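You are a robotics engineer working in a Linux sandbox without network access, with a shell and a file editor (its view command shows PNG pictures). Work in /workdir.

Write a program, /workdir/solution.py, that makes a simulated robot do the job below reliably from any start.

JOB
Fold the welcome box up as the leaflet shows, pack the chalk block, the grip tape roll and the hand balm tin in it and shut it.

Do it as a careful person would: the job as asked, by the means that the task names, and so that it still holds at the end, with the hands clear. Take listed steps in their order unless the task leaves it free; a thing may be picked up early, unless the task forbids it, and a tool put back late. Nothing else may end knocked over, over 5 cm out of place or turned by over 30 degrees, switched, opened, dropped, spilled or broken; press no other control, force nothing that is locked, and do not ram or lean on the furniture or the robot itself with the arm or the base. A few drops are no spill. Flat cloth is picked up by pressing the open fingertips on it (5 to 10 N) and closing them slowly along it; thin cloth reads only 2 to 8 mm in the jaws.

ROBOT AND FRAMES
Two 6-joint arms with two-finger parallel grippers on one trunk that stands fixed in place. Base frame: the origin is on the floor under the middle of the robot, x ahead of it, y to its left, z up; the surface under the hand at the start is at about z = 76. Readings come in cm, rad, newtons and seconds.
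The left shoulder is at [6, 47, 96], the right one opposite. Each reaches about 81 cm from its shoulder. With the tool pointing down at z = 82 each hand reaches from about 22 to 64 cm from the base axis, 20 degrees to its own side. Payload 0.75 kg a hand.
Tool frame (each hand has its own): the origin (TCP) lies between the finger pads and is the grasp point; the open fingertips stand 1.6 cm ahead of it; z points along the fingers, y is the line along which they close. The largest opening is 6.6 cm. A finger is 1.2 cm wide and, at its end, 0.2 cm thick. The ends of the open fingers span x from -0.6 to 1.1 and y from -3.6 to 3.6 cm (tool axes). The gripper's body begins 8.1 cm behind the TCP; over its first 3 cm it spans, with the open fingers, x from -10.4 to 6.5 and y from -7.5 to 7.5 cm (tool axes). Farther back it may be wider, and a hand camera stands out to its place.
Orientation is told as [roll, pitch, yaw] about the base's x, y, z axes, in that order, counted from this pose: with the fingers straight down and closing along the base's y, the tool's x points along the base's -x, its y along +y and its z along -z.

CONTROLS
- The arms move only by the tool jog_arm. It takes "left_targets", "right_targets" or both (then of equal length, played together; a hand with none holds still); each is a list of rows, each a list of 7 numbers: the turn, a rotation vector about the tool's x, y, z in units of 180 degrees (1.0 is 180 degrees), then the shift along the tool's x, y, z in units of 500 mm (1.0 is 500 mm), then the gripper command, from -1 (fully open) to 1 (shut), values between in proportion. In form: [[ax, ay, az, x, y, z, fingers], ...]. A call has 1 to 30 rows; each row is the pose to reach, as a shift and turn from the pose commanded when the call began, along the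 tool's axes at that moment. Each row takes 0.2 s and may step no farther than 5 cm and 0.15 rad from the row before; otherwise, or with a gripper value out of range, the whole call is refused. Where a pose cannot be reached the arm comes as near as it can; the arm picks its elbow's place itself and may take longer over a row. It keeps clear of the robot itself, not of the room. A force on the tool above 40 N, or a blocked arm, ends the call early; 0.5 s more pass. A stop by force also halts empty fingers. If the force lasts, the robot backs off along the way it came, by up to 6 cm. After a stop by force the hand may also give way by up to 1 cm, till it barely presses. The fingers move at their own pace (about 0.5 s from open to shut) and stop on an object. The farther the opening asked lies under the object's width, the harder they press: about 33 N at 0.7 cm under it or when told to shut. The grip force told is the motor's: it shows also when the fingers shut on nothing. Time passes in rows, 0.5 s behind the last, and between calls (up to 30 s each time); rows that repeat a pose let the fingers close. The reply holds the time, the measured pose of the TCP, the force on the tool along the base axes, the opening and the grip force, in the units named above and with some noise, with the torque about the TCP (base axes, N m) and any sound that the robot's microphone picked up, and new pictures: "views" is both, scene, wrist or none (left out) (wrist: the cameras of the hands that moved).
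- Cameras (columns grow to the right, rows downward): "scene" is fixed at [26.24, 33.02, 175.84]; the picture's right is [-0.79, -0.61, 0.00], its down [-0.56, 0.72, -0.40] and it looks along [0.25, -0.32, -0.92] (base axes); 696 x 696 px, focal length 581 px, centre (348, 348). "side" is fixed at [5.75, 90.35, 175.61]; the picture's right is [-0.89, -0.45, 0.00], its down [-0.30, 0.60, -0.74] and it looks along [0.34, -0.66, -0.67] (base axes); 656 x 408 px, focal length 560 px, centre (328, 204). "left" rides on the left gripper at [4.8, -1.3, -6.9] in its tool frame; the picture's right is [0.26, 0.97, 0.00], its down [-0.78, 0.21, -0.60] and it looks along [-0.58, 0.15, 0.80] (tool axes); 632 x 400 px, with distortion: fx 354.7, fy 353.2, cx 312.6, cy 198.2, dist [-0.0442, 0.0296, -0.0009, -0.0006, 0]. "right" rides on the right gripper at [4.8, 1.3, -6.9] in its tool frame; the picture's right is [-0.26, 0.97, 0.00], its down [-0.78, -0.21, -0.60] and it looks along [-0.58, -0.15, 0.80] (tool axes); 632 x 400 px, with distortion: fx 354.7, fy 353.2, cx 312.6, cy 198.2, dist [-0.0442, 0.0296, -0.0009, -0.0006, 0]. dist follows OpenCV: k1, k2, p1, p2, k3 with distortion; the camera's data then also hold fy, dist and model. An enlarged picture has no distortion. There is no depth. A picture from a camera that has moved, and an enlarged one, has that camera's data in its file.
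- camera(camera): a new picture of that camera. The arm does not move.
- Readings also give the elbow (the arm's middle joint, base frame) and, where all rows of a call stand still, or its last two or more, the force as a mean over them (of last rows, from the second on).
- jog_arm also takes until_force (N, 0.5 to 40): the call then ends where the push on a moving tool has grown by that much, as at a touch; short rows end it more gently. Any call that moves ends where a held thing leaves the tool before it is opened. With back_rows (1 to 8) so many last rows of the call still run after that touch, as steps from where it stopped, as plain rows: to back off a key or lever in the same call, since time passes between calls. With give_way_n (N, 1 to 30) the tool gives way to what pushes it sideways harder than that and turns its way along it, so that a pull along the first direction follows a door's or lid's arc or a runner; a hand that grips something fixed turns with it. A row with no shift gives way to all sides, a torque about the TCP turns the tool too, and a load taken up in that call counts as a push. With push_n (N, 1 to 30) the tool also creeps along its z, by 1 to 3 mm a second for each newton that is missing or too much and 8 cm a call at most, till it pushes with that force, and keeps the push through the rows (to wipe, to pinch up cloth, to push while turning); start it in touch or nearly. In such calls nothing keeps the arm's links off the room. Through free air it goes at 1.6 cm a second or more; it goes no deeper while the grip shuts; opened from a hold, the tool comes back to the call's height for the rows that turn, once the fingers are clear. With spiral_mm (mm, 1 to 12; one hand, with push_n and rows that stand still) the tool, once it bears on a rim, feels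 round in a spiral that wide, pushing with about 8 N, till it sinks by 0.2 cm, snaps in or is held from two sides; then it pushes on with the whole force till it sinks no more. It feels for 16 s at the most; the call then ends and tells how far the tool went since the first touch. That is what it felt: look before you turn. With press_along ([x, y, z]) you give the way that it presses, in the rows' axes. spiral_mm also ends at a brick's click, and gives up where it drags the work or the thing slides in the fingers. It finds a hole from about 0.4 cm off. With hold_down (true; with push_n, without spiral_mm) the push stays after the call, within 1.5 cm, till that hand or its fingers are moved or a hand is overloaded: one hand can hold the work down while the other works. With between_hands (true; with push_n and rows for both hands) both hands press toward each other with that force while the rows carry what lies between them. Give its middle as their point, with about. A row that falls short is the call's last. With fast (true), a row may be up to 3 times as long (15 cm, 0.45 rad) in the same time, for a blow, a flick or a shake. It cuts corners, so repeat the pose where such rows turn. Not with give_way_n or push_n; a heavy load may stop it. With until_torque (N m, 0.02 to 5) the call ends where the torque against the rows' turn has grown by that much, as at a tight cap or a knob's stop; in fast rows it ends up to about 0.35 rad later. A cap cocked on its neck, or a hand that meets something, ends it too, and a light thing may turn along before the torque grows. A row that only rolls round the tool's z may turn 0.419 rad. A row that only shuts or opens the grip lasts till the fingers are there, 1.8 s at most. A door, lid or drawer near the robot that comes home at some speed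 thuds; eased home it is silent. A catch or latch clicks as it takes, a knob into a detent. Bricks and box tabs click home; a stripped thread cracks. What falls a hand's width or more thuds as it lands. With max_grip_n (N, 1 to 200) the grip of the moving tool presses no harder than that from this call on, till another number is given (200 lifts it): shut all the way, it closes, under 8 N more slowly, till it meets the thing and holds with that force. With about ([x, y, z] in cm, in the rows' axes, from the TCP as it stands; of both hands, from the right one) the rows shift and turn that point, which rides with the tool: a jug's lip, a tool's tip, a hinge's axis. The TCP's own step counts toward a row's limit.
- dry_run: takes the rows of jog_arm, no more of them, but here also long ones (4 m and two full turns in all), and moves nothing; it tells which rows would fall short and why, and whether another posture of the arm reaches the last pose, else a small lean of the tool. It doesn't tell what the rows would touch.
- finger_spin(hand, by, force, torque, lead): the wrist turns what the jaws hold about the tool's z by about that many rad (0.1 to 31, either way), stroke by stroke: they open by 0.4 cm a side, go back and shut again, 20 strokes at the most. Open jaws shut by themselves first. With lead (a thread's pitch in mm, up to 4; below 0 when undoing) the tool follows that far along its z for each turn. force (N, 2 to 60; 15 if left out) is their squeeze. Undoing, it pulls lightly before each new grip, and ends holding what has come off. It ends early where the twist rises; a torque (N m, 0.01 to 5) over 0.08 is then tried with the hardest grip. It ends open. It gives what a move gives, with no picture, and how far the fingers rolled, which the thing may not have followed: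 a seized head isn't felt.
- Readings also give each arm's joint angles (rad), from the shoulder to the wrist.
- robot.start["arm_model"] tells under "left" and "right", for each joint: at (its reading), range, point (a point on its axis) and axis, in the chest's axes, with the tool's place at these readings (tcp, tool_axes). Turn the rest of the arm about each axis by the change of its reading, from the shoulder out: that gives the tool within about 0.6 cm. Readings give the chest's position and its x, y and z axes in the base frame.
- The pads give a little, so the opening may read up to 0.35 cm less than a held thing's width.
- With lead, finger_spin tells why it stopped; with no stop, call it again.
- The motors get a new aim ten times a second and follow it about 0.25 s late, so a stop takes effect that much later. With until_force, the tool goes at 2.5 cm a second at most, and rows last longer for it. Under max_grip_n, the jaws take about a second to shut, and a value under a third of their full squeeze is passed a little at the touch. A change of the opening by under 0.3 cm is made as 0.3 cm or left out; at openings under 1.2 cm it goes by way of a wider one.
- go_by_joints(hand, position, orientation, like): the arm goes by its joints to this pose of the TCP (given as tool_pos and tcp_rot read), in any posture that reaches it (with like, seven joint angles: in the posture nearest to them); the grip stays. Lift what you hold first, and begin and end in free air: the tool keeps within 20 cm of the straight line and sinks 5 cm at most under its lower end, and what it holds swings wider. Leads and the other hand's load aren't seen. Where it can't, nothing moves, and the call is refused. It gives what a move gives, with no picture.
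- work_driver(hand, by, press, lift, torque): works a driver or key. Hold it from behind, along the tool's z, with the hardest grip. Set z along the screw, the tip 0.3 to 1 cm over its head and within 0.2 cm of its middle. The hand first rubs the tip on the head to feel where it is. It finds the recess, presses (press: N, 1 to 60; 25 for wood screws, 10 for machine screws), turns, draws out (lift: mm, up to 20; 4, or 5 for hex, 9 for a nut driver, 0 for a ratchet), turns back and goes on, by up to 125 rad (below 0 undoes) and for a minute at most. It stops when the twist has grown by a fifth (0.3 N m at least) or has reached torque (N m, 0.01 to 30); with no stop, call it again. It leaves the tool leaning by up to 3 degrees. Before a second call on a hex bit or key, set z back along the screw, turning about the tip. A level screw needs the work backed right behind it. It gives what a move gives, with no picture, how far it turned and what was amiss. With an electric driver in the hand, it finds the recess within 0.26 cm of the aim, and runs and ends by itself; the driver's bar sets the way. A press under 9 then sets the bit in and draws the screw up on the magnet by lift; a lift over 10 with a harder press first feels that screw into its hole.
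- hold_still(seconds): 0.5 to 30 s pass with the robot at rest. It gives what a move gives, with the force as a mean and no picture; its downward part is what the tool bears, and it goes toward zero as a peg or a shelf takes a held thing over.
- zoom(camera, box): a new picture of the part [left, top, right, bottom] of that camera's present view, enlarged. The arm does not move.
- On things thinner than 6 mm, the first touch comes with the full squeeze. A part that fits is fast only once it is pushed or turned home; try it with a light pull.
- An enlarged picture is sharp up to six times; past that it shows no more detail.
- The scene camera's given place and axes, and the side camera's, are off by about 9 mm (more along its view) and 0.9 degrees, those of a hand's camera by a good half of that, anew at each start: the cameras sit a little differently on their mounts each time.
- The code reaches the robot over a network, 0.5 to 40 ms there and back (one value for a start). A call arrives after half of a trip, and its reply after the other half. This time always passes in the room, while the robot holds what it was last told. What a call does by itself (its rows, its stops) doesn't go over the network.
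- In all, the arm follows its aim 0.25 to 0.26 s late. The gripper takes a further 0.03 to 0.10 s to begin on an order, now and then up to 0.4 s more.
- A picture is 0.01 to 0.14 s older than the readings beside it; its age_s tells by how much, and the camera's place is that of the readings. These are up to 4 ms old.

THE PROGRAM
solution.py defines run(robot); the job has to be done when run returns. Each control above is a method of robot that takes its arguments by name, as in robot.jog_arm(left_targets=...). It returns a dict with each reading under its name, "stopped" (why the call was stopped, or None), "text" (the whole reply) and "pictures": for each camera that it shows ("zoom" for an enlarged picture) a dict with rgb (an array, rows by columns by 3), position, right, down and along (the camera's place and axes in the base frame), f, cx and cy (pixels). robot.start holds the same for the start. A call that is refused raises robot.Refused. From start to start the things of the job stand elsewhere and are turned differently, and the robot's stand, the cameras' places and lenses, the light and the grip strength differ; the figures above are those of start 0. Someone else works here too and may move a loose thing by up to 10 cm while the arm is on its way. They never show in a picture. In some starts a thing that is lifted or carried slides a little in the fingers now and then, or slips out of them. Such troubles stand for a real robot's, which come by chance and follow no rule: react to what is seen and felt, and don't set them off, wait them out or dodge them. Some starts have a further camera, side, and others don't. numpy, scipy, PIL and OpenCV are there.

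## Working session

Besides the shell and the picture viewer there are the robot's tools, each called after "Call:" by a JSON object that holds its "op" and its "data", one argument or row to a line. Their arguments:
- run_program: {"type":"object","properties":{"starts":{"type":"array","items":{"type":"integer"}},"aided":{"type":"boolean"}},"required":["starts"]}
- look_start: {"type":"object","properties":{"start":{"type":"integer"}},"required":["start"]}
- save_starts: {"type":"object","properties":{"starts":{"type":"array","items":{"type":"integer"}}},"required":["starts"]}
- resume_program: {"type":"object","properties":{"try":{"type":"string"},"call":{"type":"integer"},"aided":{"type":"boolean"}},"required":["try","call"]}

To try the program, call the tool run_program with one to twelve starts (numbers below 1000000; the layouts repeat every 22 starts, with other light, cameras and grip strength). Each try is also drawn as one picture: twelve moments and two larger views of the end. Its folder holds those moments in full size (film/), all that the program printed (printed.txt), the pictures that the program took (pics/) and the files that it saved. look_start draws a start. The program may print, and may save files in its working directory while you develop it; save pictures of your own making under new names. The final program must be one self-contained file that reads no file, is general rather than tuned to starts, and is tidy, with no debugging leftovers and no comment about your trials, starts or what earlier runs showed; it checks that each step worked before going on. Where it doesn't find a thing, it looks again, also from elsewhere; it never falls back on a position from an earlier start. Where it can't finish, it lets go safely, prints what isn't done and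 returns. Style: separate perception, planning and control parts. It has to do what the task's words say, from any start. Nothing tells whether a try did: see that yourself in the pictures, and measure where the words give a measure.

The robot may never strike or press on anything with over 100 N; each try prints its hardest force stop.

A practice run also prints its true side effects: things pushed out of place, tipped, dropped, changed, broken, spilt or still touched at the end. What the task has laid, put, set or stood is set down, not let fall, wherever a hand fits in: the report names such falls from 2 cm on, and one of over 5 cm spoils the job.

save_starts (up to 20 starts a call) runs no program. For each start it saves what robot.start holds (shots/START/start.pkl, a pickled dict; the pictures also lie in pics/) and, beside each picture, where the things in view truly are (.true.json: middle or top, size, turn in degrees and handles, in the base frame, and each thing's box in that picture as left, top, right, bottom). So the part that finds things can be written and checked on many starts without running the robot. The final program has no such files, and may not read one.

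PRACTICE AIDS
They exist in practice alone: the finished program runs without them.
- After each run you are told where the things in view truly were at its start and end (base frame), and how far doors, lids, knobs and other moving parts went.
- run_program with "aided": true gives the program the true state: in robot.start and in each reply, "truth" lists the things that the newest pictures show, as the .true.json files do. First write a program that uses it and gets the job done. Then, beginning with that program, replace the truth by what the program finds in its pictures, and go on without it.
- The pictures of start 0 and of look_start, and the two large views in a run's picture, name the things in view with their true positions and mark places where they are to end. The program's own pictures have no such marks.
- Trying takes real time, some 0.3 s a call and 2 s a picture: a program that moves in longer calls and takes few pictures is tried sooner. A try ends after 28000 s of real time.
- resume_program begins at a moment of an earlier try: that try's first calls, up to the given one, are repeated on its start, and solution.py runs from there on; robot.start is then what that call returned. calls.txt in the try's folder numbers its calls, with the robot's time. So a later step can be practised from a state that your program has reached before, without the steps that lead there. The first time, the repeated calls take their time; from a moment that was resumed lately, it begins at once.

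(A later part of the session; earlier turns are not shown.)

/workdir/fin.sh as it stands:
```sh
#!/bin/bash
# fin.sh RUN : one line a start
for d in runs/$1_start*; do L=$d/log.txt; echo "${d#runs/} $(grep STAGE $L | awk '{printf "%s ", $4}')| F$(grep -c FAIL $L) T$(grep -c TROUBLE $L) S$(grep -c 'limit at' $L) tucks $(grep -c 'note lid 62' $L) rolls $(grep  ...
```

Call:
{"op": "run_program", "data": {
  "starts": [81,99,100,101,102,103,104,105,106,107,108,109],
  "aided": true
}}

```text
start 81: the program ran to its end; ended at 1568 s after 653 calls; force stops 1, the hardest at 40 N; side effects: none; picture: runs/090_start81/film.png
truly, at the start (base frame, cm): welcome box middle [48.0, 20.6, 76.1], turned -19.0 degrees; chalk block middle [42.1, -17.3, 78.3], turned 49.0 degrees; welcome box inside top [48.0, 20.8, 76.3], turned -19.0 degrees; grip tape roll middle [48.5, -10.9, 78.1], turned 45.0 degrees; hand balm tin middle [54.9, -4.6, 78.1], turned 45.0 degrees; welcome box back wall middle [51.1, 29.4, 76.1], turned to -0.0 degrees (shut 90.0, open 0.0); welcome box left back ear middle [40.9, 33.0, 76.1], turned to 0.0 degrees (shut 90.0, open 0.0); welcome box left side middle [37.8, 24.2, 76.1], turned to 0.0 degrees (shut 90.0, open 0.0); welcome box lid middle [54.0, 37.7, 76.1], turned to -0.0 degrees (shut 90.0, open 0.0); welcome box left lid wing middle [44.9, 41.3, 76.1], turned to 0.0 degrees (shut 90.0, open 0.0); welcome box right back ear middle [61.3, 25.8, 76.1], turned to 0.0 degrees (shut 90.0, open 0.0); goods board middle [48.5, -10.9, 76.4], turned 45.0 degrees; welcome box front wall middle [44.9, 11.8, 76.1], turned to -0.0 degrees (shut 90.0, open 0.0); welcome box right side middle [58.2, 17.0, 76.1], turned to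 0.0 degrees (shut 90.0, open 0.0); welcome box left front ear middle [34.6, 15.2, 76.1], turned to -0.0 degrees (shut 90.0, open 0.0); welcome box wall top middle [44.0, 9.5, 76.1], turned to 0.0 degrees (shut 90.0, open 0.0)
truly, at the end (base frame, cm): welcome box middle [41.2, 20.0, 76.2], turned -11.0 degrees; chalk block middle [41.6, 23.1, 77.7], turned 78.0 degrees; welcome box inside top [41.2, 20.1, 76.3], turned -11.0 degrees; grip tape roll middle [45.2, 18.1, 77.6], turned 84.0 degrees; hand balm tin middle [36.2, 19.9, 77.5], turned 83.0 degrees; teal t-shirt middle [39.8, -58.6, 79.0], its own corners (two of the hem, then the upper outer ends) [[32.1, -56.5, 76.2], [38.7, -61.4, 76.5], [38.6, -67.1, 76.1], [34.3, -49.6, 76.1]], the middle of its top edge [49.7, -61.0, 76.9], 18% lying open
truly, parts that move: welcome box back wall turns from 90 (shut) to 0 (open) degrees: -0 at the start, -0.7 to 90.6 on the way, 87.2 at the end; welcome box left back ear turns from 90 (shut) to 0 (open) degrees: 0 at the start, -11.1 to 139.7 on the way, 89.3 at the end; welcome box left side turns from 90 (shut) to 0 (open) degrees: 0 at the start, 0 to 139.7 on the way, 89.8 at the end; welcome box lid turns from 90 (shut) to 0 (open) degrees: -0 at the start, -0.2 to 95.6 on the way, 95.6 at the end; welcome box left lid wing turns from 90 (shut) to 0 (open) degrees: 0 at the start, 0 to 153.4 on the way, 90 at the end; welcome box right back ear turns from 90 (shut) to 0 (open) degrees: 0 at the start, -7.7 to 143.8 on the way, 89.3 at the end; welcome box front wall turns from 90 (shut) to 0 (open) degrees: -0 at the start, -0.2 to 89.9 on the way, 89.3 at the end; welcome box right side turns from 90 (shut) to 0 (open) degrees: 0 at the start, 0 to 138.1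 on the way, 89.8 at the end

start 99: the program ran to its end; ended at 1573 s after 660 calls; force stops 1, the hardest at 40 N; side effects: none; picture: runs/090_start99/film.png
truly, at the start (base frame, cm): welcome box middle [44.6, 14.9, 76.1], turned 33.0 degrees; chalk block middle [34.0, -15.2, 78.3], turned -2.0 degrees; welcome box inside top [44.5, 15.0, 76.3], turned 33.0 degrees; grip tape roll middle [42.9, -16.1, 78.1], turned -6.0 degrees; hand balm tin middle [51.9, -17.1, 78.1], turned -6.0 degrees; welcome box left side middle [35.5, 8.9, 76.1], turned to -0.0 degrees (shut 90.0, open 0.0); welcome box back wall middle [39.5, 22.7, 76.1], turned to -0.0 degrees (shut 90.0, open 0.0); welcome box left back ear middle [30.5, 16.7, 76.1], turned to 0.0 degrees (shut 90.0, open 0.0); welcome box front wall middle [49.7, 7.1, 76.1], turned to -0.0 degrees (shut 90.0, open 0.0); welcome box left front ear middle [40.8, 1.0, 76.1], turned to -0.0 degrees (shut 90.0, open 0.0); welcome box wall top middle [51.1, 5.0, 76.1], turned to 0.0 degrees (shut 90.0, open 0.0); welcome box right side middle [53.7, 20.8, 76.1], turned to 0.0 degrees (shut 90.0, open 0.0); welcome box inner wall middle [52.4, 2.9, 76.1], turned to 0.0 degrees (shut 90.0, open 0.0); welcome box right back ear middle [48.6, 28.5, 76.1], turned to 0.0 degrees (shut 90.0, open 0.0); welcome box lid middle [34.7, 30.0, 76.1], turned to -0.0 degrees (shut 90.0, open 0.0); welcome box left lid wing middle [26.3, 24.9, 76.1], turned to 0.0 degrees (shut 90.0, open 0.0)
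truly, at the end (base frame, cm): welcome box middle [41.4, 18.7, 76.1], turned -9.0 degrees; chalk block middle [41.7, 21.7, 77.7], turned 81.0 degrees; welcome box inside top [41.5, 18.9, 76.3], turned -9.0 degrees; grip tape roll middle [45.5, 16.8, 77.5], turned 34.0 degrees; hand balm tin middle [36.4, 18.3, 77.5], turned 40.0 degrees; teal t-shirt middle [34.8, -63.6, 79.0], its own corners (two of the hem, then the upper outer ends) [[27.1, -61.5, 76.2], [33.7, -66.4, 76.5], [33.6, -72.1, 76.1], [29.3, -54.6, 76.1]], the middle of its top edge [44.7, -66.0, 76.9], 18% lying open; kitchen scale tare button middle [49.4, -86.5, 77.9], slid to -0.0 (shut 0.0, open 0.2); kitchen scale middle [58.0, -81.0, 76.9], turned -90.0 degrees
truly, parts that move: welcome box left side turns from 90 (shut) to 0 (open) degrees: -0 at the start, -0 to 141.3 on the way, 89.7 at the end; welcome box back wall turns from 90 (shut) to 0 (open) degrees: -0 at the start, -0.8 to 90.6 on the way, 87.2 at the end; welcome box left back ear turns from 90 (shut) to 0 (open) degrees: 0 at the start, -14.6 to 141 on the way, 89.3 at the end; welcome box front wall turns from 90 (shut) to 0 (open) degrees: -0 at the start, -0.2 to 90.8 on the way, 89.3 at the end; welcome box left front ear turns from 90 (shut) to 0 (open) degrees: -0 at the start, -14.7 to 120.8 on the way, 89.5 at the end; welcome box wall top turns from 90 (shut) to 0 (open) degrees: 0 at the start, 0 to 158.1 on the way, 92.8 at the end; welcome box right side turns from 90 (shut) to 0 (open) degrees: 0 at the start, 0 to 138.8 on the way, 89.7 at the end; welcome box inner wall turns from 90 (shut) to 0 (open) degrees: 0 at the start, 0 to 107.2 on the way, 86.2 at the end

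start 100: the program ran to its end; ended at 1944 s after 879 calls; force stops 1, the hardest at 40 N; side effects: none; picture: runs/090_start100/film.png
truly, at the start (base frame, cm): welcome box middle [48.8, 24.9, 76.1], turned -34.0 degrees; chalk block middle [35.2, 2.5, 78.3], turned -78.0 degrees; welcome box inside top [48.9, 25.0, 76.3], turned -34.0 degrees; grip tape roll middle [36.5, -6.4, 78.1], turned -82.0 degrees; hand balm tin middle [37.8, -15.3, 78.1], turned -82.0 degrees; welcome box left side middle [39.9, 31.0, 76.1], turned to 0.0 degrees (shut 90.0, open 0.0); goods board middle [36.5, -6.4, 76.4], turned -82.0 degrees; welcome box left front ear middle [34.5, 23.1, 76.1], turned to -0.0 degrees (shut 90.0, open 0.0); welcome box left back ear middle [45.1, 38.6, 76.1], turned to 0.0 degrees (shut 90.0, open 0.0); welcome box front wall middle [43.5, 17.2, 76.1], turned to -0.0 degrees (shut 90.0, open 0.0); welcome box back wall middle [54.1, 32.6, 76.1], turned to -0.0 degrees (shut 90.0, open 0.0); welcome box wall top middle [42.1, 15.1, 76.1], turned to 0.0 degrees (shut 90.0, open 0.0); welcome box inner wall middle [40.8, 13.1, 76.1], turned to 0.0 degrees (shut 90.0, open 0.0); welcome box left lid wing middle [51.1, 45.6, 76.1], turned to 0.0 degrees (shut 90.0, open 0.0); welcome box right side middle [57.7, 18.8, 76.1], turned to -0.0 degrees (shut 90.0, open 0.0); welcome box lid middle [59.0, 39.8, 76.1], turned to -0.0 degrees (shut 90.0, open 0.0)
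truly, at the end (base frame, cm): welcome box middle [39.5, 21.8, 76.2], turned 4.0 degrees; chalk block middle [35.2, 2.5, 78.3], turned -78.0 degrees; welcome box inside top [39.5, 22.0, 76.3], turned 4.0 degrees; grip tape roll middle [36.5, -6.4, 78.1], turned -82.0 degrees; hand balm tin middle [37.8, -15.3, 78.1], turned -82.0 degrees; teal t-shirt middle [39.8, -48.6, 79.0], its own corners (two of the hem, then the upper outer ends) [[32.1, -46.5, 76.2], [38.7, -51.4, 76.5], [38.6, -57.1, 76.1], [34.3, -39.6, 76.1]], the middle of its top edge [49.7, -51.0, 76.9], 18% lying open; welcome box lid flap middle [37.5, 48.2, 76.2], turned to 0.3 degrees (shut 90.0, open 0.0); kitchen scale tare button middle [54.4, -71.5, 77.9], slid to -0.0 (shut 0.0, open 0.2); welcome box left lid wing middle [28.3, 39.4, 76.2], turned to 0.3 degrees (shut 90.0, open 0.0)
truly, parts that move: welcome box left side turns from 90 (shut) to 0 (open) degrees: 0 at the start, 0 to 140 on the way, 83.1 at the end; welcome box left front ear turns from 90 (shut) to 0 (open) degrees: -0 at the start, -9 to 144.5 on the way, 81.6 at the end; welcome box left back ear turns from 90 (shut) to 0 (open) degrees: 0 at the start, -9.1 to 133 on the way, 68.6 at the end; welcome box front wall turns from 90 (shut) to 0 (open) degrees: -0 at the start, -0.2 to 91.5 on the way, 50.9 at the end; welcome box back wall turns from 90 (shut) to 0 (open) degrees: -0 at the start, -2 to 0.8 on the way, -0.1 at the end; welcome box wall top turns from 90 (shut) to 0 (open) degrees: 0 at the start, -0.8 to 70.7 on the way, 12.1 at the end; welcome box inner wall turns from 90 (shut) to 0 (open) degrees: 0 at the start, -0.1 to 141.2 on the way, 46.7 at the end; welcome box left lid wing turns from 90 (shut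) to 0 (open) degrees: 0 at the start, 0 to 0.4 on the way, 0.3 at the end

start 101: the program ran to its end; ended at 1462 s after 629 calls; force stops 2, the hardest at 40 N; side effects: none; picture: runs/090_start101/film.png
truly, at the start (base frame, cm): welcome box middle [49.8, 17.1, 76.1], turned -2.0 degrees; chalk block middle [27.3, -16.8, 78.3], turned 82.0 degrees; welcome box inside top [49.8, 17.3, 76.3], turned -2.0 degrees; grip tape roll middle [29.2, -8.0, 78.1], turned 78.0 degrees; hand balm tin middle [31.1, 0.8, 78.1], turned 78.0 degrees; goods board middle [29.2, -8.0, 76.4], turned 78.0 degrees; welcome box left side middle [39.0, 17.5, 76.1], turned to 0.0 degrees (shut 90.0, open 0.0); welcome box left front ear middle [38.7, 7.9, 76.1], turned to -0.0 degrees (shut 90.0, open 0.0); welcome box left back ear middle [39.3, 26.7, 76.1], turned to 0.0 degrees (shut 90.0, open 0.0); welcome box inner wall middle [49.3, 2.9, 76.1], turned to 0.0 degrees (shut 90.0, open 0.0); welcome box wall top middle [49.4, 5.3, 76.1], turned to 0.0 degrees (shut 90.0, open 0.0); welcome box left lid wing middle [40.5, 35.8, 76.1], turned to 0.0 degrees (shut 90.0, open 0.0); welcome box front wall middle [49.5, 7.8, 76.1], turned to -0.0 degrees (shut 90.0, open 0.0); table box left latch middle [58.7, -22.7, 87.9], turned to 148.0 degrees (shut 0.0, open 150.0); welcome box back wall middle [50.1, 26.4, 76.1], turned to -0.0 degrees (shut 90.0, open 0.0); welcome box lid middle [50.3, 35.2, 76.1], turned to -0.0 degrees (shut 90.0, open 0.0)
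truly, at the end (base frame, cm): welcome box middle [40.2, 20.1, 76.1], turned -12.0 degrees; chalk block middle [40.7, 22.9, 77.7], turned 78.0 degrees; welcome box inside top [40.2, 20.2, 76.3], turned -12.0 degrees; grip tape roll middle [44.2, 17.9, 77.5], turned 132.0 degrees; hand balm tin middle [35.2, 19.8, 77.5], turned 126.0 degrees; teal t-shirt middle [34.8, -53.6, 79.0], its own corners (two of the hem, then the upper outer ends) [[27.1, -51.5, 76.2], [33.7, -56.4, 76.5], [33.6, -62.1, 76.1], [29.3, -44.6, 76.1]], the middle of its top edge [44.7, -56.0, 76.9], 18% lying open; table box right latch middle [59.3, -57.4, 87.9], turned to 148.0 degrees (shut 0.0, open 150.0); kitchen scale middle [58.0, -71.0, 76.9], turned -90.0 degrees
truly, parts that move: welcome box left side turns from 90 (shut) to 0 (open) degrees: 0 at the start, 0 to 139.3 on the way, 89.8 at the end; welcome box left front ear turns from 90 (shut) to 0 (open) degrees: -0 at the start, -10.3 to 135.6 on the way, 89.5 at the end; welcome box left back ear turns from 90 (shut) to 0 (open) degrees: 0 at the start, -10.3 to 147.6 on the way, 89.3 at the end; welcome box inner wall turns from 90 (shut) to 0 (open) degrees: 0 at the start, -0.1 to 109.9 on the way, 84.1 at the end; welcome box wall top turns from 90 (shut) to 0 (open) degrees: 0 at the start, 0 to 98.3 on the way, 95 at the end; welcome box left lid wing turns from 90 (shut) to 0 (open) degrees: 0 at the start, 0 to 151.1 on the way, 88.9 at the end; welcome box front wall turns from 90 (shut) to 0 (open) degrees: -0 at the start, -0.1 to 90 on the way, 89.3 at the end; table box left latch turns from 0 (shut) to 150 (open) degrees: 148 at the start, 148 to 148 on the way, 148 at the end

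start 102: the program ran to its end; ended at 1611 s after 689 calls; force stops 1, the hardest at 40 N; side effects: none; picture: runs/090_start102/film.png
truly, at the start (base frame, cm): welcome box middle [43.1, 10.0, 76.1], turned 15.0 degrees; chalk block middle [31.9, -15.8, 78.3], turned 9.0 degrees; welcome box inside top [43.0, 10.1, 76.3], turned 15.0 degrees; grip tape roll middle [40.8, -15.1, 78.1], turned 5.0 degrees; hand balm tin middle [49.8, -14.3, 78.1], turned 5.0 degrees; welcome box left side middle [32.6, 7.2, 76.1], turned to -0.0 degrees (shut 90.0, open 0.0); welcome box left back ear middle [30.3, 16.2, 76.1], turned to 0.0 degrees (shut 90.0, open 0.0); welcome box back wall middle [40.7, 19.0, 76.1], turned to -0.0 degrees (shut 90.0, open 0.0); welcome box left front ear middle [35.1, -2.0, 76.1], turned to -0.0 degrees (shut 90.0, open 0.0); goods board middle [40.8, -15.1, 76.4], turned 5.0 degrees; welcome box front wall middle [45.5, 1.0, 76.1], turned to -0.0 degrees (shut 90.0, open 0.0); welcome box left lid wing middle [28.9, 25.3, 76.1], turned to 0.0 degrees (shut 90.0, open 0.0); welcome box wall top middle [46.1, -1.4, 76.1], turned to 0.0 degrees (shut 90.0, open 0.0); welcome box lid middle [38.4, 27.5, 76.1], turned to -0.0 degrees (shut 90.0, open 0.0); welcome box inner wall middle [46.7, -3.8, 76.1], turned to 0.0 degrees (shut 90.0, open 0.0); welcome box right side middle [53.5, 12.7, 76.1], turned to 0.0 degrees (shut 90.0, open 0.0)
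truly, at the end (base frame, cm): welcome box middle [41.6, 19.5, 76.1], turned -12.0 degrees; chalk block middle [42.3, 22.6, 77.7], turned 78.0 degrees; welcome box inside top [41.6, 19.7, 76.3], turned -12.0 degrees; grip tape roll middle [45.7, 17.5, 77.5], turned 40.0 degrees; hand balm tin middle [36.5, 19.4, 77.5], turned 47.0 degrees; teal t-shirt middle [34.8, -63.6, 79.0], its own corners (two of the hem, then the upper outer ends) [[27.1, -61.5, 76.2], [33.7, -66.4, 76.5], [33.6, -72.1, 76.1], [29.3, -54.6, 76.1]], the middle of its top edge [44.7, -66.0, 76.9], 18% lying open; kitchen scale middle [58.0, -81.0, 76.9], turned -90.0 degrees
truly, parts that move: welcome box left side turns from 90 (shut) to 0 (open) degrees: -0 at the start, -0 to 138.2 on the way, 89.6 at the end; welcome box left back ear turns from 90 (shut) to 0 (open) degrees: 0 at the start, -8 to 140.4 on the way, 89.3 at the end; welcome box back wall turns from 90 (shut) to 0 (open) degrees: -0 at the start, -1 to 90.6 on the way, 87.2 at the end; welcome box left front ear turns from 90 (shut) to 0 (open) degrees: -0 at the start, -8.1 to 134.2 on the way, 89.5 at the end; welcome box front wall turns from 90 (shut) to 0 (open) degrees: -0 at the start, -0.2 to 89.7 on the way, 89.3 at the end; welcome box left lid wing turns from 90 (shut) to 0 (open) degrees: 0 at the start, 0 to 153.5 on the way, 90.1 at the end; welcome box wall top turns from 90 (shut) to 0 (open) degrees: 0 at the start, 0 to 158 on the way, 93.1 at the end; welcome box lid turns from 90 (shut) to 0 (open) degrees: -0 at the start, -0.7 to 95.2 on the way, 95.2 at the end

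start 103: the program ran to its end; ended at 1738 s after 730 calls; force stops 1, the hardest at 40 N; side effects: none; picture: runs/090_start103/film.png
truly, at the start (base frame, cm): welcome box middle [48.0, 20.6, 76.1], turned -19.0 degrees; chalk block middle [42.1, -17.3, 78.3], turned 49.0 degrees; welcome box inside top [48.0, 20.8, 76.3], turned -19.0 degrees; grip tape roll middle [48.5, -10.9, 78.1], turned 45.0 degrees; hand balm tin middle [54.9, -4.6, 78.1], turned 45.0 degrees; welcome box left front ear middle [34.6, 15.2, 76.1], turned to -0.0 degrees (shut 90.0, open 0.0); welcome box left side middle [37.8, 24.2, 76.1], turned to 0.0 degrees (shut 90.0, open 0.0); goods board middle [48.5, -10.9, 76.4], turned 45.0 degrees; welcome box front wall middle [44.9, 11.8, 76.1], turned to -0.0 degrees (shut 90.0, open 0.0); welcome box inner wall middle [43.2, 7.2, 76.1], turned to 0.0 degrees (shut 90.0, open 0.0); welcome box wall top middle [44.0, 9.5, 76.1], turned to 0.0 degrees (shut 90.0, open 0.0); welcome box left back ear middle [40.9, 33.0, 76.1], turned to 0.0 degrees (shut 90.0, open 0.0); welcome box back wall middle [51.1, 29.4, 76.1], turned to -0.0 degrees (shut 90.0, open 0.0); welcome box right front ear middle [55.0, 8.0, 76.1], turned to -0.0 degrees (shut 90.0, open 0.0); welcome box left lid wing middle [44.9, 41.3, 76.1], turned to 0.0 degrees (shut 90.0, open 0.0); welcome box right side middle [58.2, 17.0, 76.1], turned to 0.0 degrees (shut 90.0, open 0.0)
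truly, at the end (base frame, cm): welcome box middle [41.0, 20.1, 76.1], turned -11.0 degrees; chalk block middle [41.3, 23.1, 77.7], turned 79.0 degrees; welcome box inside top [41.0, 20.2, 76.3], turned -11.0 degrees; grip tape roll middle [44.9, 18.1, 77.5], turned 88.0 degrees; hand balm tin middle [35.8, 19.7, 77.5], turned 84.0 degrees; teal t-shirt middle [39.8, -58.6, 79.0], its own corners (two of the hem, then the upper outer ends) [[32.1, -56.5, 76.2], [38.7, -61.4, 76.5], [38.6, -67.1, 76.1], [34.3, -49.6, 76.1]], the middle of its top edge [49.7, -61.0, 76.9], 18% lying open
truly, parts that move: welcome box left front ear turns from 90 (shut) to 0 (open) degrees: -0 at the start, -4.4 to 137.1 on the way, 89.5 at the end; welcome box left side turns from 90 (shut) to 0 (open) degrees: 0 at the start, 0 to 136.4 on the way, 89.6 at the end; welcome box front wall turns from 90 (shut) to 0 (open) degrees: -0 at the start, -0.2 to 89.9 on the way, 89.3 at the end; welcome box inner wall turns from 90 (shut) to 0 (open) degrees: 0 at the start, -1.5 to 109.2 on the way, 89.6 at the end; welcome box wall top turns from 90 (shut) to 0 (open) degrees: 0 at the start, 0 to 158.4 on the way, 89.5 at the end; welcome box left back ear turns from 90 (shut) to 0 (open) degrees: 0 at the start, -4.4 to 144.6 on the way, 89.5 at the end; welcome box back wall turns from 90 (shut) to 0 (open) degrees: -0 at the start, -0.9 to 90.6 on the way, 87.2 at the end; welcome box right front ear turns from 90 (shut) to 0 (open) degrees: -0 at the start, -5.5 to 127.5 on the way, 89.5 at the end

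start 104: the program ran to its end; ended at 1496 s after 618 calls; force stops 1, the hardest at 40 N; side effects: none; picture: runs/090_start104/film.png
truly, at the start (base frame, cm): welcome box middle [43.0, 14.1, 76.1], turned -8.0 degrees; chalk block middle [55.3, -6.1, 78.3], turned -159.0 degrees; welcome box inside top [43.0, 14.3, 76.3], turned -8.0 degrees; grip tape roll middle [46.7, -8.7, 78.1], turned -163.0 degrees; hand balm tin middle [38.1, -11.2, 78.1], turned -163.0 degrees; welcome box left side middle [32.3, 15.6, 76.1], turned to 0.0 degrees (shut 90.0, open 0.0); welcome box left front ear middle [31.0, 6.1, 76.1], turned to -0.0 degrees (shut 90.0, open 0.0); welcome box left back ear middle [33.5, 24.7, 76.1], turned to 0.0 degrees (shut 90.0, open 0.0); welcome box front wall middle [41.7, 4.9, 76.1], turned to -0.0 degrees (shut 90.0, open 0.0); welcome box back wall middle [44.2, 23.3, 76.1], turned to -0.0 degrees (shut 90.0, open 0.0); welcome box wall top middle [41.4, 2.4, 76.1], turned to 0.0 degrees (shut 90.0, open 0.0); welcome box inner wall middle [41.1, 0.0, 76.1], turned to 0.0 degrees (shut 90.0, open 0.0); welcome box left lid wing middle [35.7, 33.7, 76.1], turned to 0.0 degrees (shut 90.0, open 0.0); welcome box lid middle [45.4, 32.1, 76.1], turned to -0.0 degrees (shut 90.0, open 0.0); welcome box right side middle [53.7, 12.6, 76.1], turned to 0.0 degrees (shut 90.0, open 0.0); welcome box right front ear middle [52.4, 3.2, 76.1], turned to -0.0 degrees (shut 90.0, open 0.0)
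truly, at the end (base frame, cm): welcome box middle [41.4, 19.8, 76.1], turned -11.0 degrees; chalk block middle [41.6, 22.8, 77.7], turned -102.0 degrees; welcome box inside top [41.4, 20.0, 76.3], turned -11.0 degrees; grip tape roll middle [45.4, 17.7, 77.5], turned -129.0 degrees; hand balm tin middle [36.5, 19.6, 77.5], turned -114.0 degrees; teal t-shirt middle [34.8, -53.5, 79.0], its own corners (two of the hem, then the upper outer ends) [[27.1, -51.5, 76.2], [33.7, -56.4, 76.5], [33.6, -62.1, 76.1], [29.3, -44.6, 76.1]], the middle of its top edge [44.7, -56.0, 76.9], 18% lying open; table box right latch middle [59.3, -57.3, 87.9], turned to 148.0 degrees (shut 0.0, open 150.0); kitchen scale middle [58.0, -71.0, 76.9], turned -90.0 degrees
truly, parts that move: welcome box left side turns from 90 (shut) to 0 (open) degrees: 0 at the start, 0 to 137.2 on the way, 89.5 at the end; welcome box left front ear turns from 90 (shut) to 0 (open) degrees: -0 at the start, -5.9 to 139.4 on the way, 89.5 at the end; welcome box left back ear turns from 90 (shut) to 0 (open) degrees: 0 at the start, -5.9 to 142 on the way, 89.3 at the end; welcome box front wall turns from 90 (shut) to 0 (open) degrees: -0 at the start, -0.2 to 89.8 on the way, 89.3 at the end; welcome box back wall turns from 90 (shut) to 0 (open) degrees: -0 at the start, -1.4 to 90.6 on the way, 87.2 at the end; welcome box wall top turns from 90 (shut) to 0 (open) degrees: 0 at the start, 0 to 157.3 on the way, 92.2 at the end; welcome box inner wall turns from 90 (shut) to 0 (open) degrees: 0 at the start, -0.2 to 105.7 on the way, 86.9 at the end; welcome box left lid wing turns from 90 (shut) to 0 (open) degrees: 0 at the start, 0 to 147 on the way, 87.5 at the end

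start 105: the program ran to its end; ended at 1688 s after 695 calls; force stops 1, the hardest at 40 N; side effects: none; picture: runs/090_start105/film.png
truly, at the start (base frame, cm): welcome box middle [43.9, 15.6, 76.1], turned -34.0 degrees; chalk block middle [49.5, -14.4, 78.3], turned 177.0 degrees; welcome box inside top [44.0, 15.7, 76.3], turned -34.0 degrees; grip tape roll middle [40.6, -13.3, 78.1], turned 173.0 degrees; hand balm tin middle [31.7, -12.2, 78.1], turned 173.0 degrees; goods board middle [40.6, -13.3, 76.4], turned 173.0 degrees; table box left latch middle [58.7, -32.7, 87.9], turned to 148.0 degrees (shut 0.0, open 150.0); welcome box right front ear middle [47.5, 1.6, 76.1], turned to -0.0 degrees (shut 90.0, open 0.0); welcome box inner wall middle [35.9, 3.8, 76.1], turned to 0.0 degrees (shut 90.0, open 0.0); welcome box left front ear middle [29.6, 13.8, 76.1], turned to -0.0 degrees (shut 90.0, open 0.0); welcome box wall top middle [37.3, 5.8, 76.1], turned to 0.0 degrees (shut 90.0, open 0.0); welcome box front wall middle [38.7, 7.9, 76.1], turned to -0.0 degrees (shut 90.0, open 0.0); welcome box left side middle [35.0, 21.7, 76.1], turned to 0.0 degrees (shut 90.0, open 0.0); welcome box right side middle [52.8, 9.5, 76.1], turned to -0.0 degrees (shut 90.0, open 0.0); welcome box left back ear middle [40.2, 29.3, 76.1], turned to 0.0 degrees (shut 90.0, open 0.0); storage box middle [59.0, -50.0, 84.0], turned -89.0 degrees
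truly, at the end (base frame, cm): welcome box middle [41.2, 19.7, 76.2], turned -13.0 degrees; chalk block middle [41.6, 22.8, 77.7], turned -102.0 degrees; welcome box inside top [41.2, 19.9, 76.3], turned -13.0 degrees; grip tape roll middle [45.1, 17.6, 77.6], turned -154.0 degrees; hand balm tin middle [36.2, 19.9, 77.5], turned -133.0 degrees; teal t-shirt middle [34.8, -63.5, 79.0], its own corners (two of the hem, then the upper outer ends) [[27.1, -61.5, 76.2], [33.7, -66.4, 76.5], [33.6, -72.1, 76.1], [29.3, -54.6, 76.1]], the middle of its top edge [44.7, -66.0, 76.9], 18% lying open; table box right latch middle [59.3, -67.3, 87.9], turned to 148.0 degrees (shut 0.0, open 150.0); kitchen scale tare button middle [49.4, -86.5, 77.9], slid to -0.0 (shut 0.0, open 0.2); kitchen scale middle [58.0, -81.0, 76.9], turned -90.0 degrees
truly, parts that move: table box left latch turns from 0 (shut) to 150 (open) degrees: 148 at the start, 148 to 148 on the way, 148 at the end; welcome box right front ear turns from 90 (shut) to 0 (open) degrees: -0 at the start, -6.4 to 129.7 on the way, 89.5 at the end; welcome box inner wall turns from 90 (shut) to 0 (open) degrees: 0 at the start, -0.1 to 107.8 on the way, 83.8 at the end; welcome box left front ear turns from 90 (shut) to 0 (open) degrees: -0 at the start, -12.1 to 138.7 on the way, 89.5 at the end; welcome box wall top turns from 90 (shut) to 0 (open) degrees: 0 at the start, 0 to 157.4 on the way, 95.2 at the end; welcome box front wall turns from 90 (shut) to 0 (open) degrees: -0 at the start, -0.2 to 89.7 on the way, 89.3 at the end; welcome box left side turns from 90 (shut) to 0 (open) degrees: 0 at the start, 0 to 140.1 on the way, 89.8 at the end; welcome box right side turns from 90 (shut) to 0 (open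) degrees: -0 at the start, -0 to 137.3 on the way, 89.8 at the end

start 106: the program ran to its end; ended at 1446 s after 605 calls; force stops 1, the hardest at 40 N; side effects: none; picture: runs/090_start106/film.png
truly, at the start (base frame, cm): welcome box middle [44.4, 18.2, 76.1], turned -51.0 degrees; chalk block middle [50.7, -10.5, 78.3], turned -164.0 degrees; welcome box inside top [44.6, 18.4, 76.3], turned -51.0 degrees; grip tape roll middle [41.9, -12.4, 78.1], turned -168.0 degrees; hand balm tin middle [33.1, -14.3, 78.1], turned -168.0 degrees; goods board middle [41.9, -12.4, 76.4], turned -168.0 degrees; welcome box left front ear middle [30.2, 20.6, 76.1], turned to -0.0 degrees (shut 90.0, open 0.0); welcome box wall top middle [35.3, 10.8, 76.1], turned to 0.0 degrees (shut 90.0, open 0.0); welcome box front wall middle [37.2, 12.3, 76.1], turned to -0.0 degrees (shut 90.0, open 0.0); welcome box inner wall middle [33.4, 9.2, 76.1], turned to 0.0 degrees (shut 90.0, open 0.0); welcome box left side middle [37.6, 26.6, 76.1], turned to -0.0 degrees (shut 90.0, open 0.0); table box left latch middle [58.7, -22.7, 87.9], turned to 148.0 degrees (shut 0.0, open 150.0); welcome box right front ear middle [43.9, 3.9, 76.1], turned to 0.0 degrees (shut 90.0, open 0.0); welcome box right side middle [51.3, 9.9, 76.1], turned to 0.0 degrees (shut 90.0, open 0.0); welcome box left back ear middle [44.8, 32.5, 76.1], turned to 0.0 degrees (shut 90.0, open 0.0); welcome box back wall middle [51.6, 24.1, 76.1], turned to -0.0 degrees (shut 90.0, open 0.0)
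truly, at the end (base frame, cm): welcome box middle [40.9, 19.8, 76.1], turned -11.0 degrees; chalk block middle [41.2, 22.9, 77.7], turned -101.0 degrees; welcome box inside top [41.0, 20.0, 76.3], turned -11.0 degrees; grip tape roll middle [44.6, 17.9, 77.5], turned -132.0 degrees; teal t-shirt middle [34.8, -53.6, 79.0], its own corners (two of the hem, then the upper outer ends) [[27.1, -51.5, 76.2], [33.7, -56.4, 76.5], [33.6, -62.1, 76.1], [29.3, -44.6, 76.1]], the middle of its top edge [44.7, -56.0, 76.9], 18% lying open; table box right latch middle [59.3, -57.4, 87.9], turned to 148.0 degrees (shut 0.0, open 150.0); kitchen scale middle [58.0, -71.0, 76.9], turned -90.0 degrees
truly, parts that move: welcome box left front ear turns from 90 (shut) to 0 (open) degrees: -0 at the start, -8.8 to 137.9 on the way, 89.5 at the end; welcome box wall top turns from 90 (shut) to 0 (open) degrees: 0 at the start, 0 to 98.5 on the way, 86.3 at the end; welcome box front wall turns from 90 (shut) to 0 (open) degrees: -0 at the start, -0.1 to 89.9 on the way, 89.3 at the end; welcome box inner wall turns from 90 (shut) to 0 (open) degrees: 0 at the start, -1.2 to 107.5 on the way, 92.7 at the end; welcome box left side turns from 90 (shut) to 0 (open) degrees: -0 at the start, -0 to 138.6 on the way, 89.5 at the end; table box left latch turns from 0 (shut) to 150 (open) degrees: 148 at the start, 148 to 148 on the way, 148 at the end; welcome box right front ear turns from 90 (shut) to 0 (open) degrees: 0 at the start, -9.7 to 135.2 on the way, 89.5 at the end; welcome box right side turns from 90 (shut) to 0 (open) degrees: 0 at the start, 0 to 138.9 on the way, 89.5 at the end

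start 107: the program ran to its end; ended at 1390 s after 594 calls; force stops 2, the hardest at 40 N; side effects: none; picture: runs/090_start107/film.png
truly, at the start (base frame, cm): welcome box middle [41.3, 20.5, 76.1], turned 33.0 degrees; chalk block middle [31.5, -7.4, 78.3], turned 12.0 degrees; welcome box inside top [41.2, 20.7, 76.3], turned 33.0 degrees; grip tape roll middle [40.4, -6.1, 78.1], turned 8.0 degrees; hand balm tin middle [49.3, -4.8, 78.1], turned 8.0 degrees; welcome box right back ear middle [45.4, 34.2, 76.1], turned to 0.0 degrees (shut 90.0, open 0.0); welcome box right side middle [50.4, 26.4, 76.1], turned to 0.0 degrees (shut 90.0, open 0.0); welcome box right lid wing middle [39.6, 41.3, 76.1], turned to 0.0 degrees (shut 90.0, open 0.0); welcome box back wall middle [36.3, 28.4, 76.1], turned to -0.0 degrees (shut 90.0, open 0.0); welcome box lid middle [31.5, 35.8, 76.1], turned to -0.0 degrees (shut 90.0, open 0.0); goods board middle [40.4, -6.1, 76.4], turned 8.0 degrees; welcome box right front ear middle [55.5, 18.4, 76.1], turned to -0.0 degrees (shut 90.0, open 0.0); table box left latch middle [58.7, -17.7, 87.9], turned to 148.0 degrees (shut 0.0, open 150.0); welcome box front wall middle [46.4, 12.7, 76.1], turned to -0.0 degrees (shut 90.0, open 0.0); welcome box left back ear middle [27.2, 22.5, 76.1], turned to 0.0 degrees (shut 90.0, open 0.0); welcome box lid flap middle [27.0, 42.8, 76.1], turned to 0.0 degrees (shut 90.0, open 0.0)
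truly, at the end (base frame, cm): welcome box middle [41.5, 19.6, 76.1], turned -12.0 degrees; chalk block middle [41.9, 22.6, 77.7], turned 79.0 degrees; welcome box inside top [41.6, 19.8, 76.3], turned -12.0 degrees; grip tape roll middle [45.5, 17.4, 77.5], turned 54.0 degrees; hand balm tin middle [36.7, 19.2, 77.5], turned 49.0 degrees; kitchen scale tare button middle [49.4, -71.5, 77.9], slid to -0.0 (shut 0.0, open 0.2); teal t-shirt middle [34.8, -48.6, 79.0], its own corners (two of the hem, then the upper outer ends) [[27.1, -46.5, 76.2], [33.7, -51.4, 76.5], [33.6, -57.1, 76.1], [29.3, -39.6, 76.1]], the middle of its top edge [44.7, -51.0, 76.9], 18% lying open; kitchen scale middle [58.0, -66.0, 76.9], turned -90.0 degrees
truly, parts that move: welcome box right back ear turns from 90 (shut) to 0 (open) degrees: 0 at the start, -9.9 to 147.6 on the way, 89.4 at the end; welcome box right side turns from 90 (shut) to 0 (open) degrees: 0 at the start, 0 to 139.1 on the way, 89.7 at the end; welcome box right lid wing turns from 90 (shut) to 0 (open) degrees: 0 at the start, 0 to 150.1 on the way, 87.5 at the end; welcome box back wall turns from 90 (shut) to 0 (open) degrees: -0 at the start, -1.2 to 90.6 on the way, 87.2 at the end; welcome box lid turns from 90 (shut) to 0 (open) degrees: -0 at the start, -1.2 to 95.6 on the way, 95.6 at the end; welcome box right front ear turns from 90 (shut) to 0 (open) degrees: -0 at the start, -9.9 to 128.3 on the way, 89.5 at the end; table box left latch turns from 0 (shut) to 150 (open) degrees: 148 at the start, 148 to 148 on the way, 148 at the end; welcome box front wall turns from 90 (shut) to 0 (open) degrees: -0 at the start, -0.2 to 89.7 on the way, 89.4 at the end

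start 108: the program ran to its end; ended at 1630 s after 688 calls; force stops 0; side effects: none; picture: runs/090_start108/film.png
truly, at the start (base frame, cm): welcome box middle [51.0, 20.0, 76.1], turned 30.0 degrees; chalk block middle [59.3, -14.1, 78.3], turned -162.0 degrees; welcome box inside top [51.0, 20.1, 76.3], turned 30.0 degrees; grip tape roll middle [50.5, -16.3, 78.1], turned -166.0 degrees; hand balm tin middle [41.8, -18.4, 78.1], turned -166.0 degrees; goods board middle [50.5, -16.3, 76.4], turned -166.0 degrees; welcome box left back ear middle [37.1, 22.7, 76.1], turned to 0.0 degrees (shut 90.0, open 0.0); welcome box left side middle [41.6, 14.6, 76.1], turned to -0.0 degrees (shut 90.0, open 0.0); welcome box left front ear middle [46.4, 6.3, 76.1], turned to -0.0 degrees (shut 90.0, open 0.0); welcome box left lid wing middle [33.4, 31.1, 76.1], turned to 0.0 degrees (shut 90.0, open 0.0); welcome box back wall middle [46.4, 28.1, 76.1], turned to -0.0 degrees (shut 90.0, open 0.0); table box left latch middle [63.7, -27.7, 87.9], turned to 148.0 degrees (shut 0.0, open 150.0); welcome box lid middle [42.1, 35.7, 76.1], turned to -0.0 degrees (shut 90.0, open 0.0); welcome box front wall middle [55.7, 11.9, 76.1], turned to -0.0 degrees (shut 90.0, open 0.0); welcome box inner wall middle [58.1, 7.6, 76.1], turned to 0.0 degrees (shut 90.0, open 0.0); welcome box wall top middle [56.9, 9.7, 76.1], turned to 0.0 degrees (shut 90.0, open 0.0)
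truly, at the end (base frame, cm): welcome box middle [41.5, 19.8, 76.2], turned -11.0 degrees; chalk block middle [41.6, 22.9, 77.7], turned -102.0 degrees; welcome box inside top [41.5, 20.0, 76.3], turned -11.0 degrees; grip tape roll middle [45.5, 17.7, 77.6], turned -124.0 degrees; hand balm tin middle [36.4, 19.6, 77.5], turned -128.0 degrees; teal t-shirt middle [39.8, -58.6, 79.0], its own corners (two of the hem, then the upper outer ends) [[32.1, -56.5, 76.2], [38.7, -61.4, 76.5], [38.6, -67.1, 76.1], [34.3, -49.6, 76.1]], the middle of its top edge [49.7, -61.0, 76.9], 18% lying open; table box right latch middle [64.3, -62.4, 87.9], turned to 148.0 degrees (shut 0.0, open 150.0)
truly, parts that move: welcome box left back ear turns from 90 (shut) to 0 (open) degrees: 0 at the start, -12.5 to 139 on the way, 89.3 at the end; welcome box left side turns from 90 (shut) to 0 (open) degrees: -0 at the start, -0 to 140.3 on the way, 89.8 at the end; welcome box left front ear turns from 90 (shut) to 0 (open) degrees: -0 at the start, -12.5 to 136.3 on the way, 89.5 at the end; welcome box left lid wing turns from 90 (shut) to 0 (open) degrees: 0 at the start, 0 to 150.6 on the way, 87.5 at the end; welcome box back wall turns from 90 (shut) to 0 (open) degrees: -0 at the start, -1.3 to 90.6 on the way, 87.2 at the end; table box left latch turns from 0 (shut) to 150 (open) degrees: 148 at the start, 148 to 148 on the way, 148 at the end; welcome box lid turns from 90 (shut) to 0 (open) degrees: -0 at the start, -0.4 to 95.6 on the way, 95.6 at the end; welcome box front wall turns from 90 (shut) to 0 (open) degrees: -0 at the start, -0.2 to 90.3 on the way, 89.3 at the end

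start 109: the program ran to its end; ended at 1893 s after 798 calls; force stops 4, the hardest at 48 N; side effects: none; picture: runs/090_start109/film.png
truly, at the start (base frame, cm): welcome box middle [43.2, 25.0, 76.1], turned -89.0 degrees; chalk block middle [46.6, -8.1, 78.3], turned -154.0 degrees; welcome box inside top [43.4, 25.0, 76.3], turned -89.0 degrees; grip tape roll middle [38.2, -11.5, 78.1], turned -158.0 degrees; hand balm tin middle [29.9, -14.9, 78.1], turned -158.0 degrees; welcome box right front ear middle [33.9, 14.0, 76.1], turned to -0.0 degrees (shut 90.0, open 0.0); welcome box front wall middle [33.9, 24.8, 76.1], turned to -0.0 degrees (shut 90.0, open 0.0); welcome box wall top middle [31.4, 24.8, 76.1], turned to 0.0 degrees (shut 90.0, open 0.0); welcome box right side middle [43.4, 14.2, 76.1], turned to 0.0 degrees (shut 90.0, open 0.0); welcome box inner wall middle [29.0, 24.7, 76.1], turned to 0.0 degrees (shut 90.0, open 0.0); welcome box right back ear middle [52.7, 14.3, 76.1], turned to 0.0 degrees (shut 90.0, open 0.0); welcome box back wall middle [52.6, 25.1, 76.1], turned to -0.0 degrees (shut 90.0, open 0.0); welcome box left front ear middle [33.5, 35.6, 76.1], turned to -0.0 degrees (shut 90.0, open 0.0); welcome box left side middle [43.1, 35.8, 76.1], turned to -0.0 degrees (shut 90.0, open 0.0); goods board middle [38.2, -11.5, 76.4], turned -158.0 degrees; welcome box left back ear middle [52.3, 35.9, 76.1], turned to 0.0 degrees (shut 90.0, open 0.0)
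truly, at the end (base frame, cm): welcome box middle [41.1, 20.2, 76.1], turned -12.0 degrees; chalk block middle [42.2, 24.6, 77.7], turned -102.0 degrees; welcome box inside top [41.1, 20.4, 76.3], turned -12.0 degrees; grip tape roll middle [46.9, 22.8, 77.5], turned -68.0 degrees; hand balm tin middle [37.0, 24.8, 77.5], turned -103.0 degrees; teal t-shirt middle [34.8, -53.6, 79.0], its own corners (two of the hem, then the upper outer ends) [[27.1, -51.5, 76.2], [33.7, -56.4, 76.5], [33.6, -62.1, 76.1], [29.3, -44.6, 76.1]], the middle of its top edge [44.7, -56.0, 76.9], 18% lying open; kitchen scale tare button middle [49.4, -76.5, 77.9], slid to -0.0 (shut 0.0, open 0.2); table box right latch middle [59.3, -57.4, 87.9], turned to 148.0 degrees (shut 0.0, open 150.0); kitchen scale middle [58.0, -71.0, 76.9], turned -90.0 degrees
truly, parts that move: welcome box right front ear turns from 90 (shut) to 0 (open) degrees: -0 at the start, -8.2 to 133.2 on the way, 89.5 at the end; welcome box front wall turns from 90 (shut) to 0 (open) degrees: -0 at the start, -0.2 to 90.6 on the way, 89.4 at the end; welcome box wall top turns from 90 (shut) to 0 (open) degrees: 0 at the start, 0 to 158 on the way, 93.7 at the end; welcome box right side turns from 90 (shut) to 0 (open) degrees: 0 at the start, 0 to 139.2 on the way, 89.6 at the end; welcome box inner wall turns from 90 (shut) to 0 (open) degrees: 0 at the start, -1.2 to 106.7 on the way, 85.9 at the end; welcome box right back ear turns from 90 (shut) to 0 (open) degrees: 0 at the start, -8.2 to 145.8 on the way, 89.3 at the end; welcome box back wall turns from 90 (shut) to 0 (open) degrees: -0 at the start, -1.5 to 87.3 on the way, 87.3 at the end; welcome box left front ear turns from 90 (shut) to 0 (open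) degrees: -0 at the start, -13.1 to 147.3 on the way, 89.5 at the end
```

```bash
cd /workdir && ls && ls old runs | tail -40 && ./fin.sh 090 2>&1 | cut -c1-220 | head -80
```

```text
a_geo.py
b_see.py
b_see_old.py
bends.py
c.sh
c_plan.py
cal0.py
crop.py
d_hand.py
dev.py
e.py
e_job.py
e_roll.py
e_shut.py
fin.sh
fit0.py
fitarm.py
geo.py
lg.sh
lib0.py
lib1.py
log.txt
mk.py
mk.sh
montage.py
old
p.py
pics
pin.py
pin2.py
plot.py
rect.py
runs
sh.sh
sheet.py
shots
sm.sh
solution.py
start0
sub.py
t2.py
t3.py
t_clear.py
t_col.py
t_data.py
t_find.py
t_force.py
t_force2.py
t_force3.py
t_g3.py
t_g4.py
t_goods.py
t_goods2.py
t_log.py
t_obs.py
t_pin.py
t_pin3.py
t_plan.py
t_reach.py
t_rep.py
t_see.py
t_shut.py
t_tuck.py
top.py
v
084_start77
085_start67
086_start67
087_start67
088_start78
088_start79
088_start80
088_start81
088_start82
088_start83
088_start84
088_start85
088_start86
088_start87
088_start88
088_start89
089_start81
089_start85
089_start88
089_start90
089_start91
089_start92
089_start93
089_start94
089_start95
089_start96
089_start97
089_start98
090_start100
090_start101
090_start102
090_start103
090_start104
090_start105
090_start106
090_start107
090_start108
090_start109
090_start81
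090_start99
090_start100 0 19 129 175 266 | F1 T3 S1 tucks 0 rolls 9 clicks 4 | | true Stopped, as the tabs do not click home. Not done: rolling the inner wall over; c
090_start101 0 19 131 176 248 342 450 515 581 | F1 T0 S2 tucks 1 rolls 1 clicks 2 | back=87 lid=94 flap=48? | true lid=96 back=87 flap=84 
090_start102 0 20 122 167 256 329 444 533 640 | F2 T1 S1 tucks 1 rolls 1 clicks 2 | back=87 lid=94 flap=63? | true lid=95 back=87 flap=84 
090_start103 0 19 201 246 330 411 520 587 682 | F0 T0 S1 tucks 1 rolls 1 clicks 2 | back=87 lid=95 flap=55? | true lid=95 back=87 flap=84 
090_start104 0 20 132 177 259 331 430 495 572 | F0 T0 S1 tucks 1 rolls 1 clicks 2 | back=87 lid=94 flap=63? | true lid=95 back=87 flap=84 
090_start105 0 19 203 248 332 403 511 568 648 | F0 T0 S1 tucks 1 rolls 1 clicks 2 | back=87 lid=94 flap=55? | true lid=96 back=87 flap=84 
090_start106 0 19 122 167 248 318 406 471 558 | F0 T0 S1 tucks 1 rolls 1 clicks 2 | back=87 lid=94 flap=78? | true lid=95 back=87 flap=85 
090_start107 0 19 107 152 245 317 436 501 547 | F0 T0 S2 tucks 1 rolls 1 clicks 2 | back=87 lid=94 flap=70? | true lid=96 back=87 flap=82 
090_start108 0 20 133 178 281 354 463 528 640 | F3 T0 S0 tucks 1 rolls 1 clicks 2 | back=87 lid=94 flap=85? | true lid=96 back=87 flap=84 
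090_start109 0 20 132 184 258 415 512 577 668 | F14 T1 S4 tucks 2 rolls 3 clicks 2 | back=87 lid=94 flap=48? | true lid=96 back=87 flap=83 
090_start81 0 20 121 165 248 320 449 514 608 | F0 T0 S1 tucks 1 rolls 1 clicks 2 | back=87 lid=95 flap=85? | true lid=96 back=87 flap=84 
090_start99 0 20 121 174 258 331 443 522 616 | F0 T0 S1 tucks 1 rolls 1 clicks 2 | back=87 lid=95 flap=48? | true lid=96 back=87 flap=84 
```

```bash
cd /workdir && wc -l a_geo.py b_see.py c_plan.py d_hand.py e_job.py && cat c.sh fin.sh && diff old/v088/e_job.py e_job.py; diff old/v088/c_plan.py c_plan.py
```

```text
   337 a_geo.py
   491 b_see.py
   458 c_plan.py
   155 d_hand.py
   525 e_job.py
  1966 total
#!/bin/bash
# c.sh RUN_START [from-pattern] : compact log
sed -n "/${2:-.}/,\$p" runs/$1/log.txt | sed 's/ front=89 top=88 inner=92 / /; s/[lr]s=[0-9]* \?//g; s/[lr][fb]e=[0-9]* \?//g; s/[lr]w=[0-9?]* \?//g; s/front=[0-9]* \?//' | grep -v "${X:-zzz}" | cut -c1-${W:-140} | head -${N:-40}
#!/bin/bash
# fin.sh RUN : one line a start
for d in runs/$1_start*; do L=$d/log.txt; echo "${d#runs/} $(grep STAGE $L | awk '{printf "%s ", $4}')| F$(grep -c FAIL $L) T$(grep -c TROUBLE $L) S$(grep -c 'limit at' $L) tucks $(grep -c 'note lid 62' $L) rolls $(grep -c 'note held' $L) clicks $(grep -o click $L | wc -l) | $(grep ' see ' $L | tail -1 | grep -o 'back=[0-9?]*\|lid=[0-9?]*\|flap=[0-9?]*\|| true' | tr '\n' ' ')$(grep -h 'Stopped\|Error' $L | cut -c1-80)"; done
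177,178c177,179
<         """Bends a flap as far as the top angle, again and again, until it rests at the least angle or more. The outer
<         tip is raised after a pinch in which the blank slid, and lowered after one in which it missed the edge."""
---
>         """Bends a flap as far as the top angle, again and again, until it rests at the least angle or more. After a stop
>         the inner tip presses less. The outer tip is raised if that is not enough or if the blank slid, and lowered if it
>         missed the edge."""
187c188
<             firm = max(firmness(jaws, model.shoulder, rest < 8) - 3 * stops, 8)
---
>             firm = max(firmness(jaws, model.shoulder, rest < 8) - 3 * stops, LIGHTEST)
195,196c196,201
<             slid = (jaws.pivot - self.box.crease(name)[0]) @ jaws.out > 0.5
<             stops, dip = stops + (not whole), dip + whole * (-0.7 if slid else 0.9)
---
>             if not whole:
>                 stops, dip = stops + 1, dip - 0.5 * (firm == LIGHTEST)
>             elif (jaws.pivot - self.box.crease(name)[0]) @ jaws.out > 0.5:
>                 dip -= 0.7
>             elif self.box.angles[name] < rest + 3:
>                 dip += 0.9
112c112
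< LIGHT, FIRM, HARD = 11.0, 15.0, 22.0
---
> LIGHTEST, LIGHT, FIRM, HARD = 8.0, 11.0, 15.0, 22.0
```

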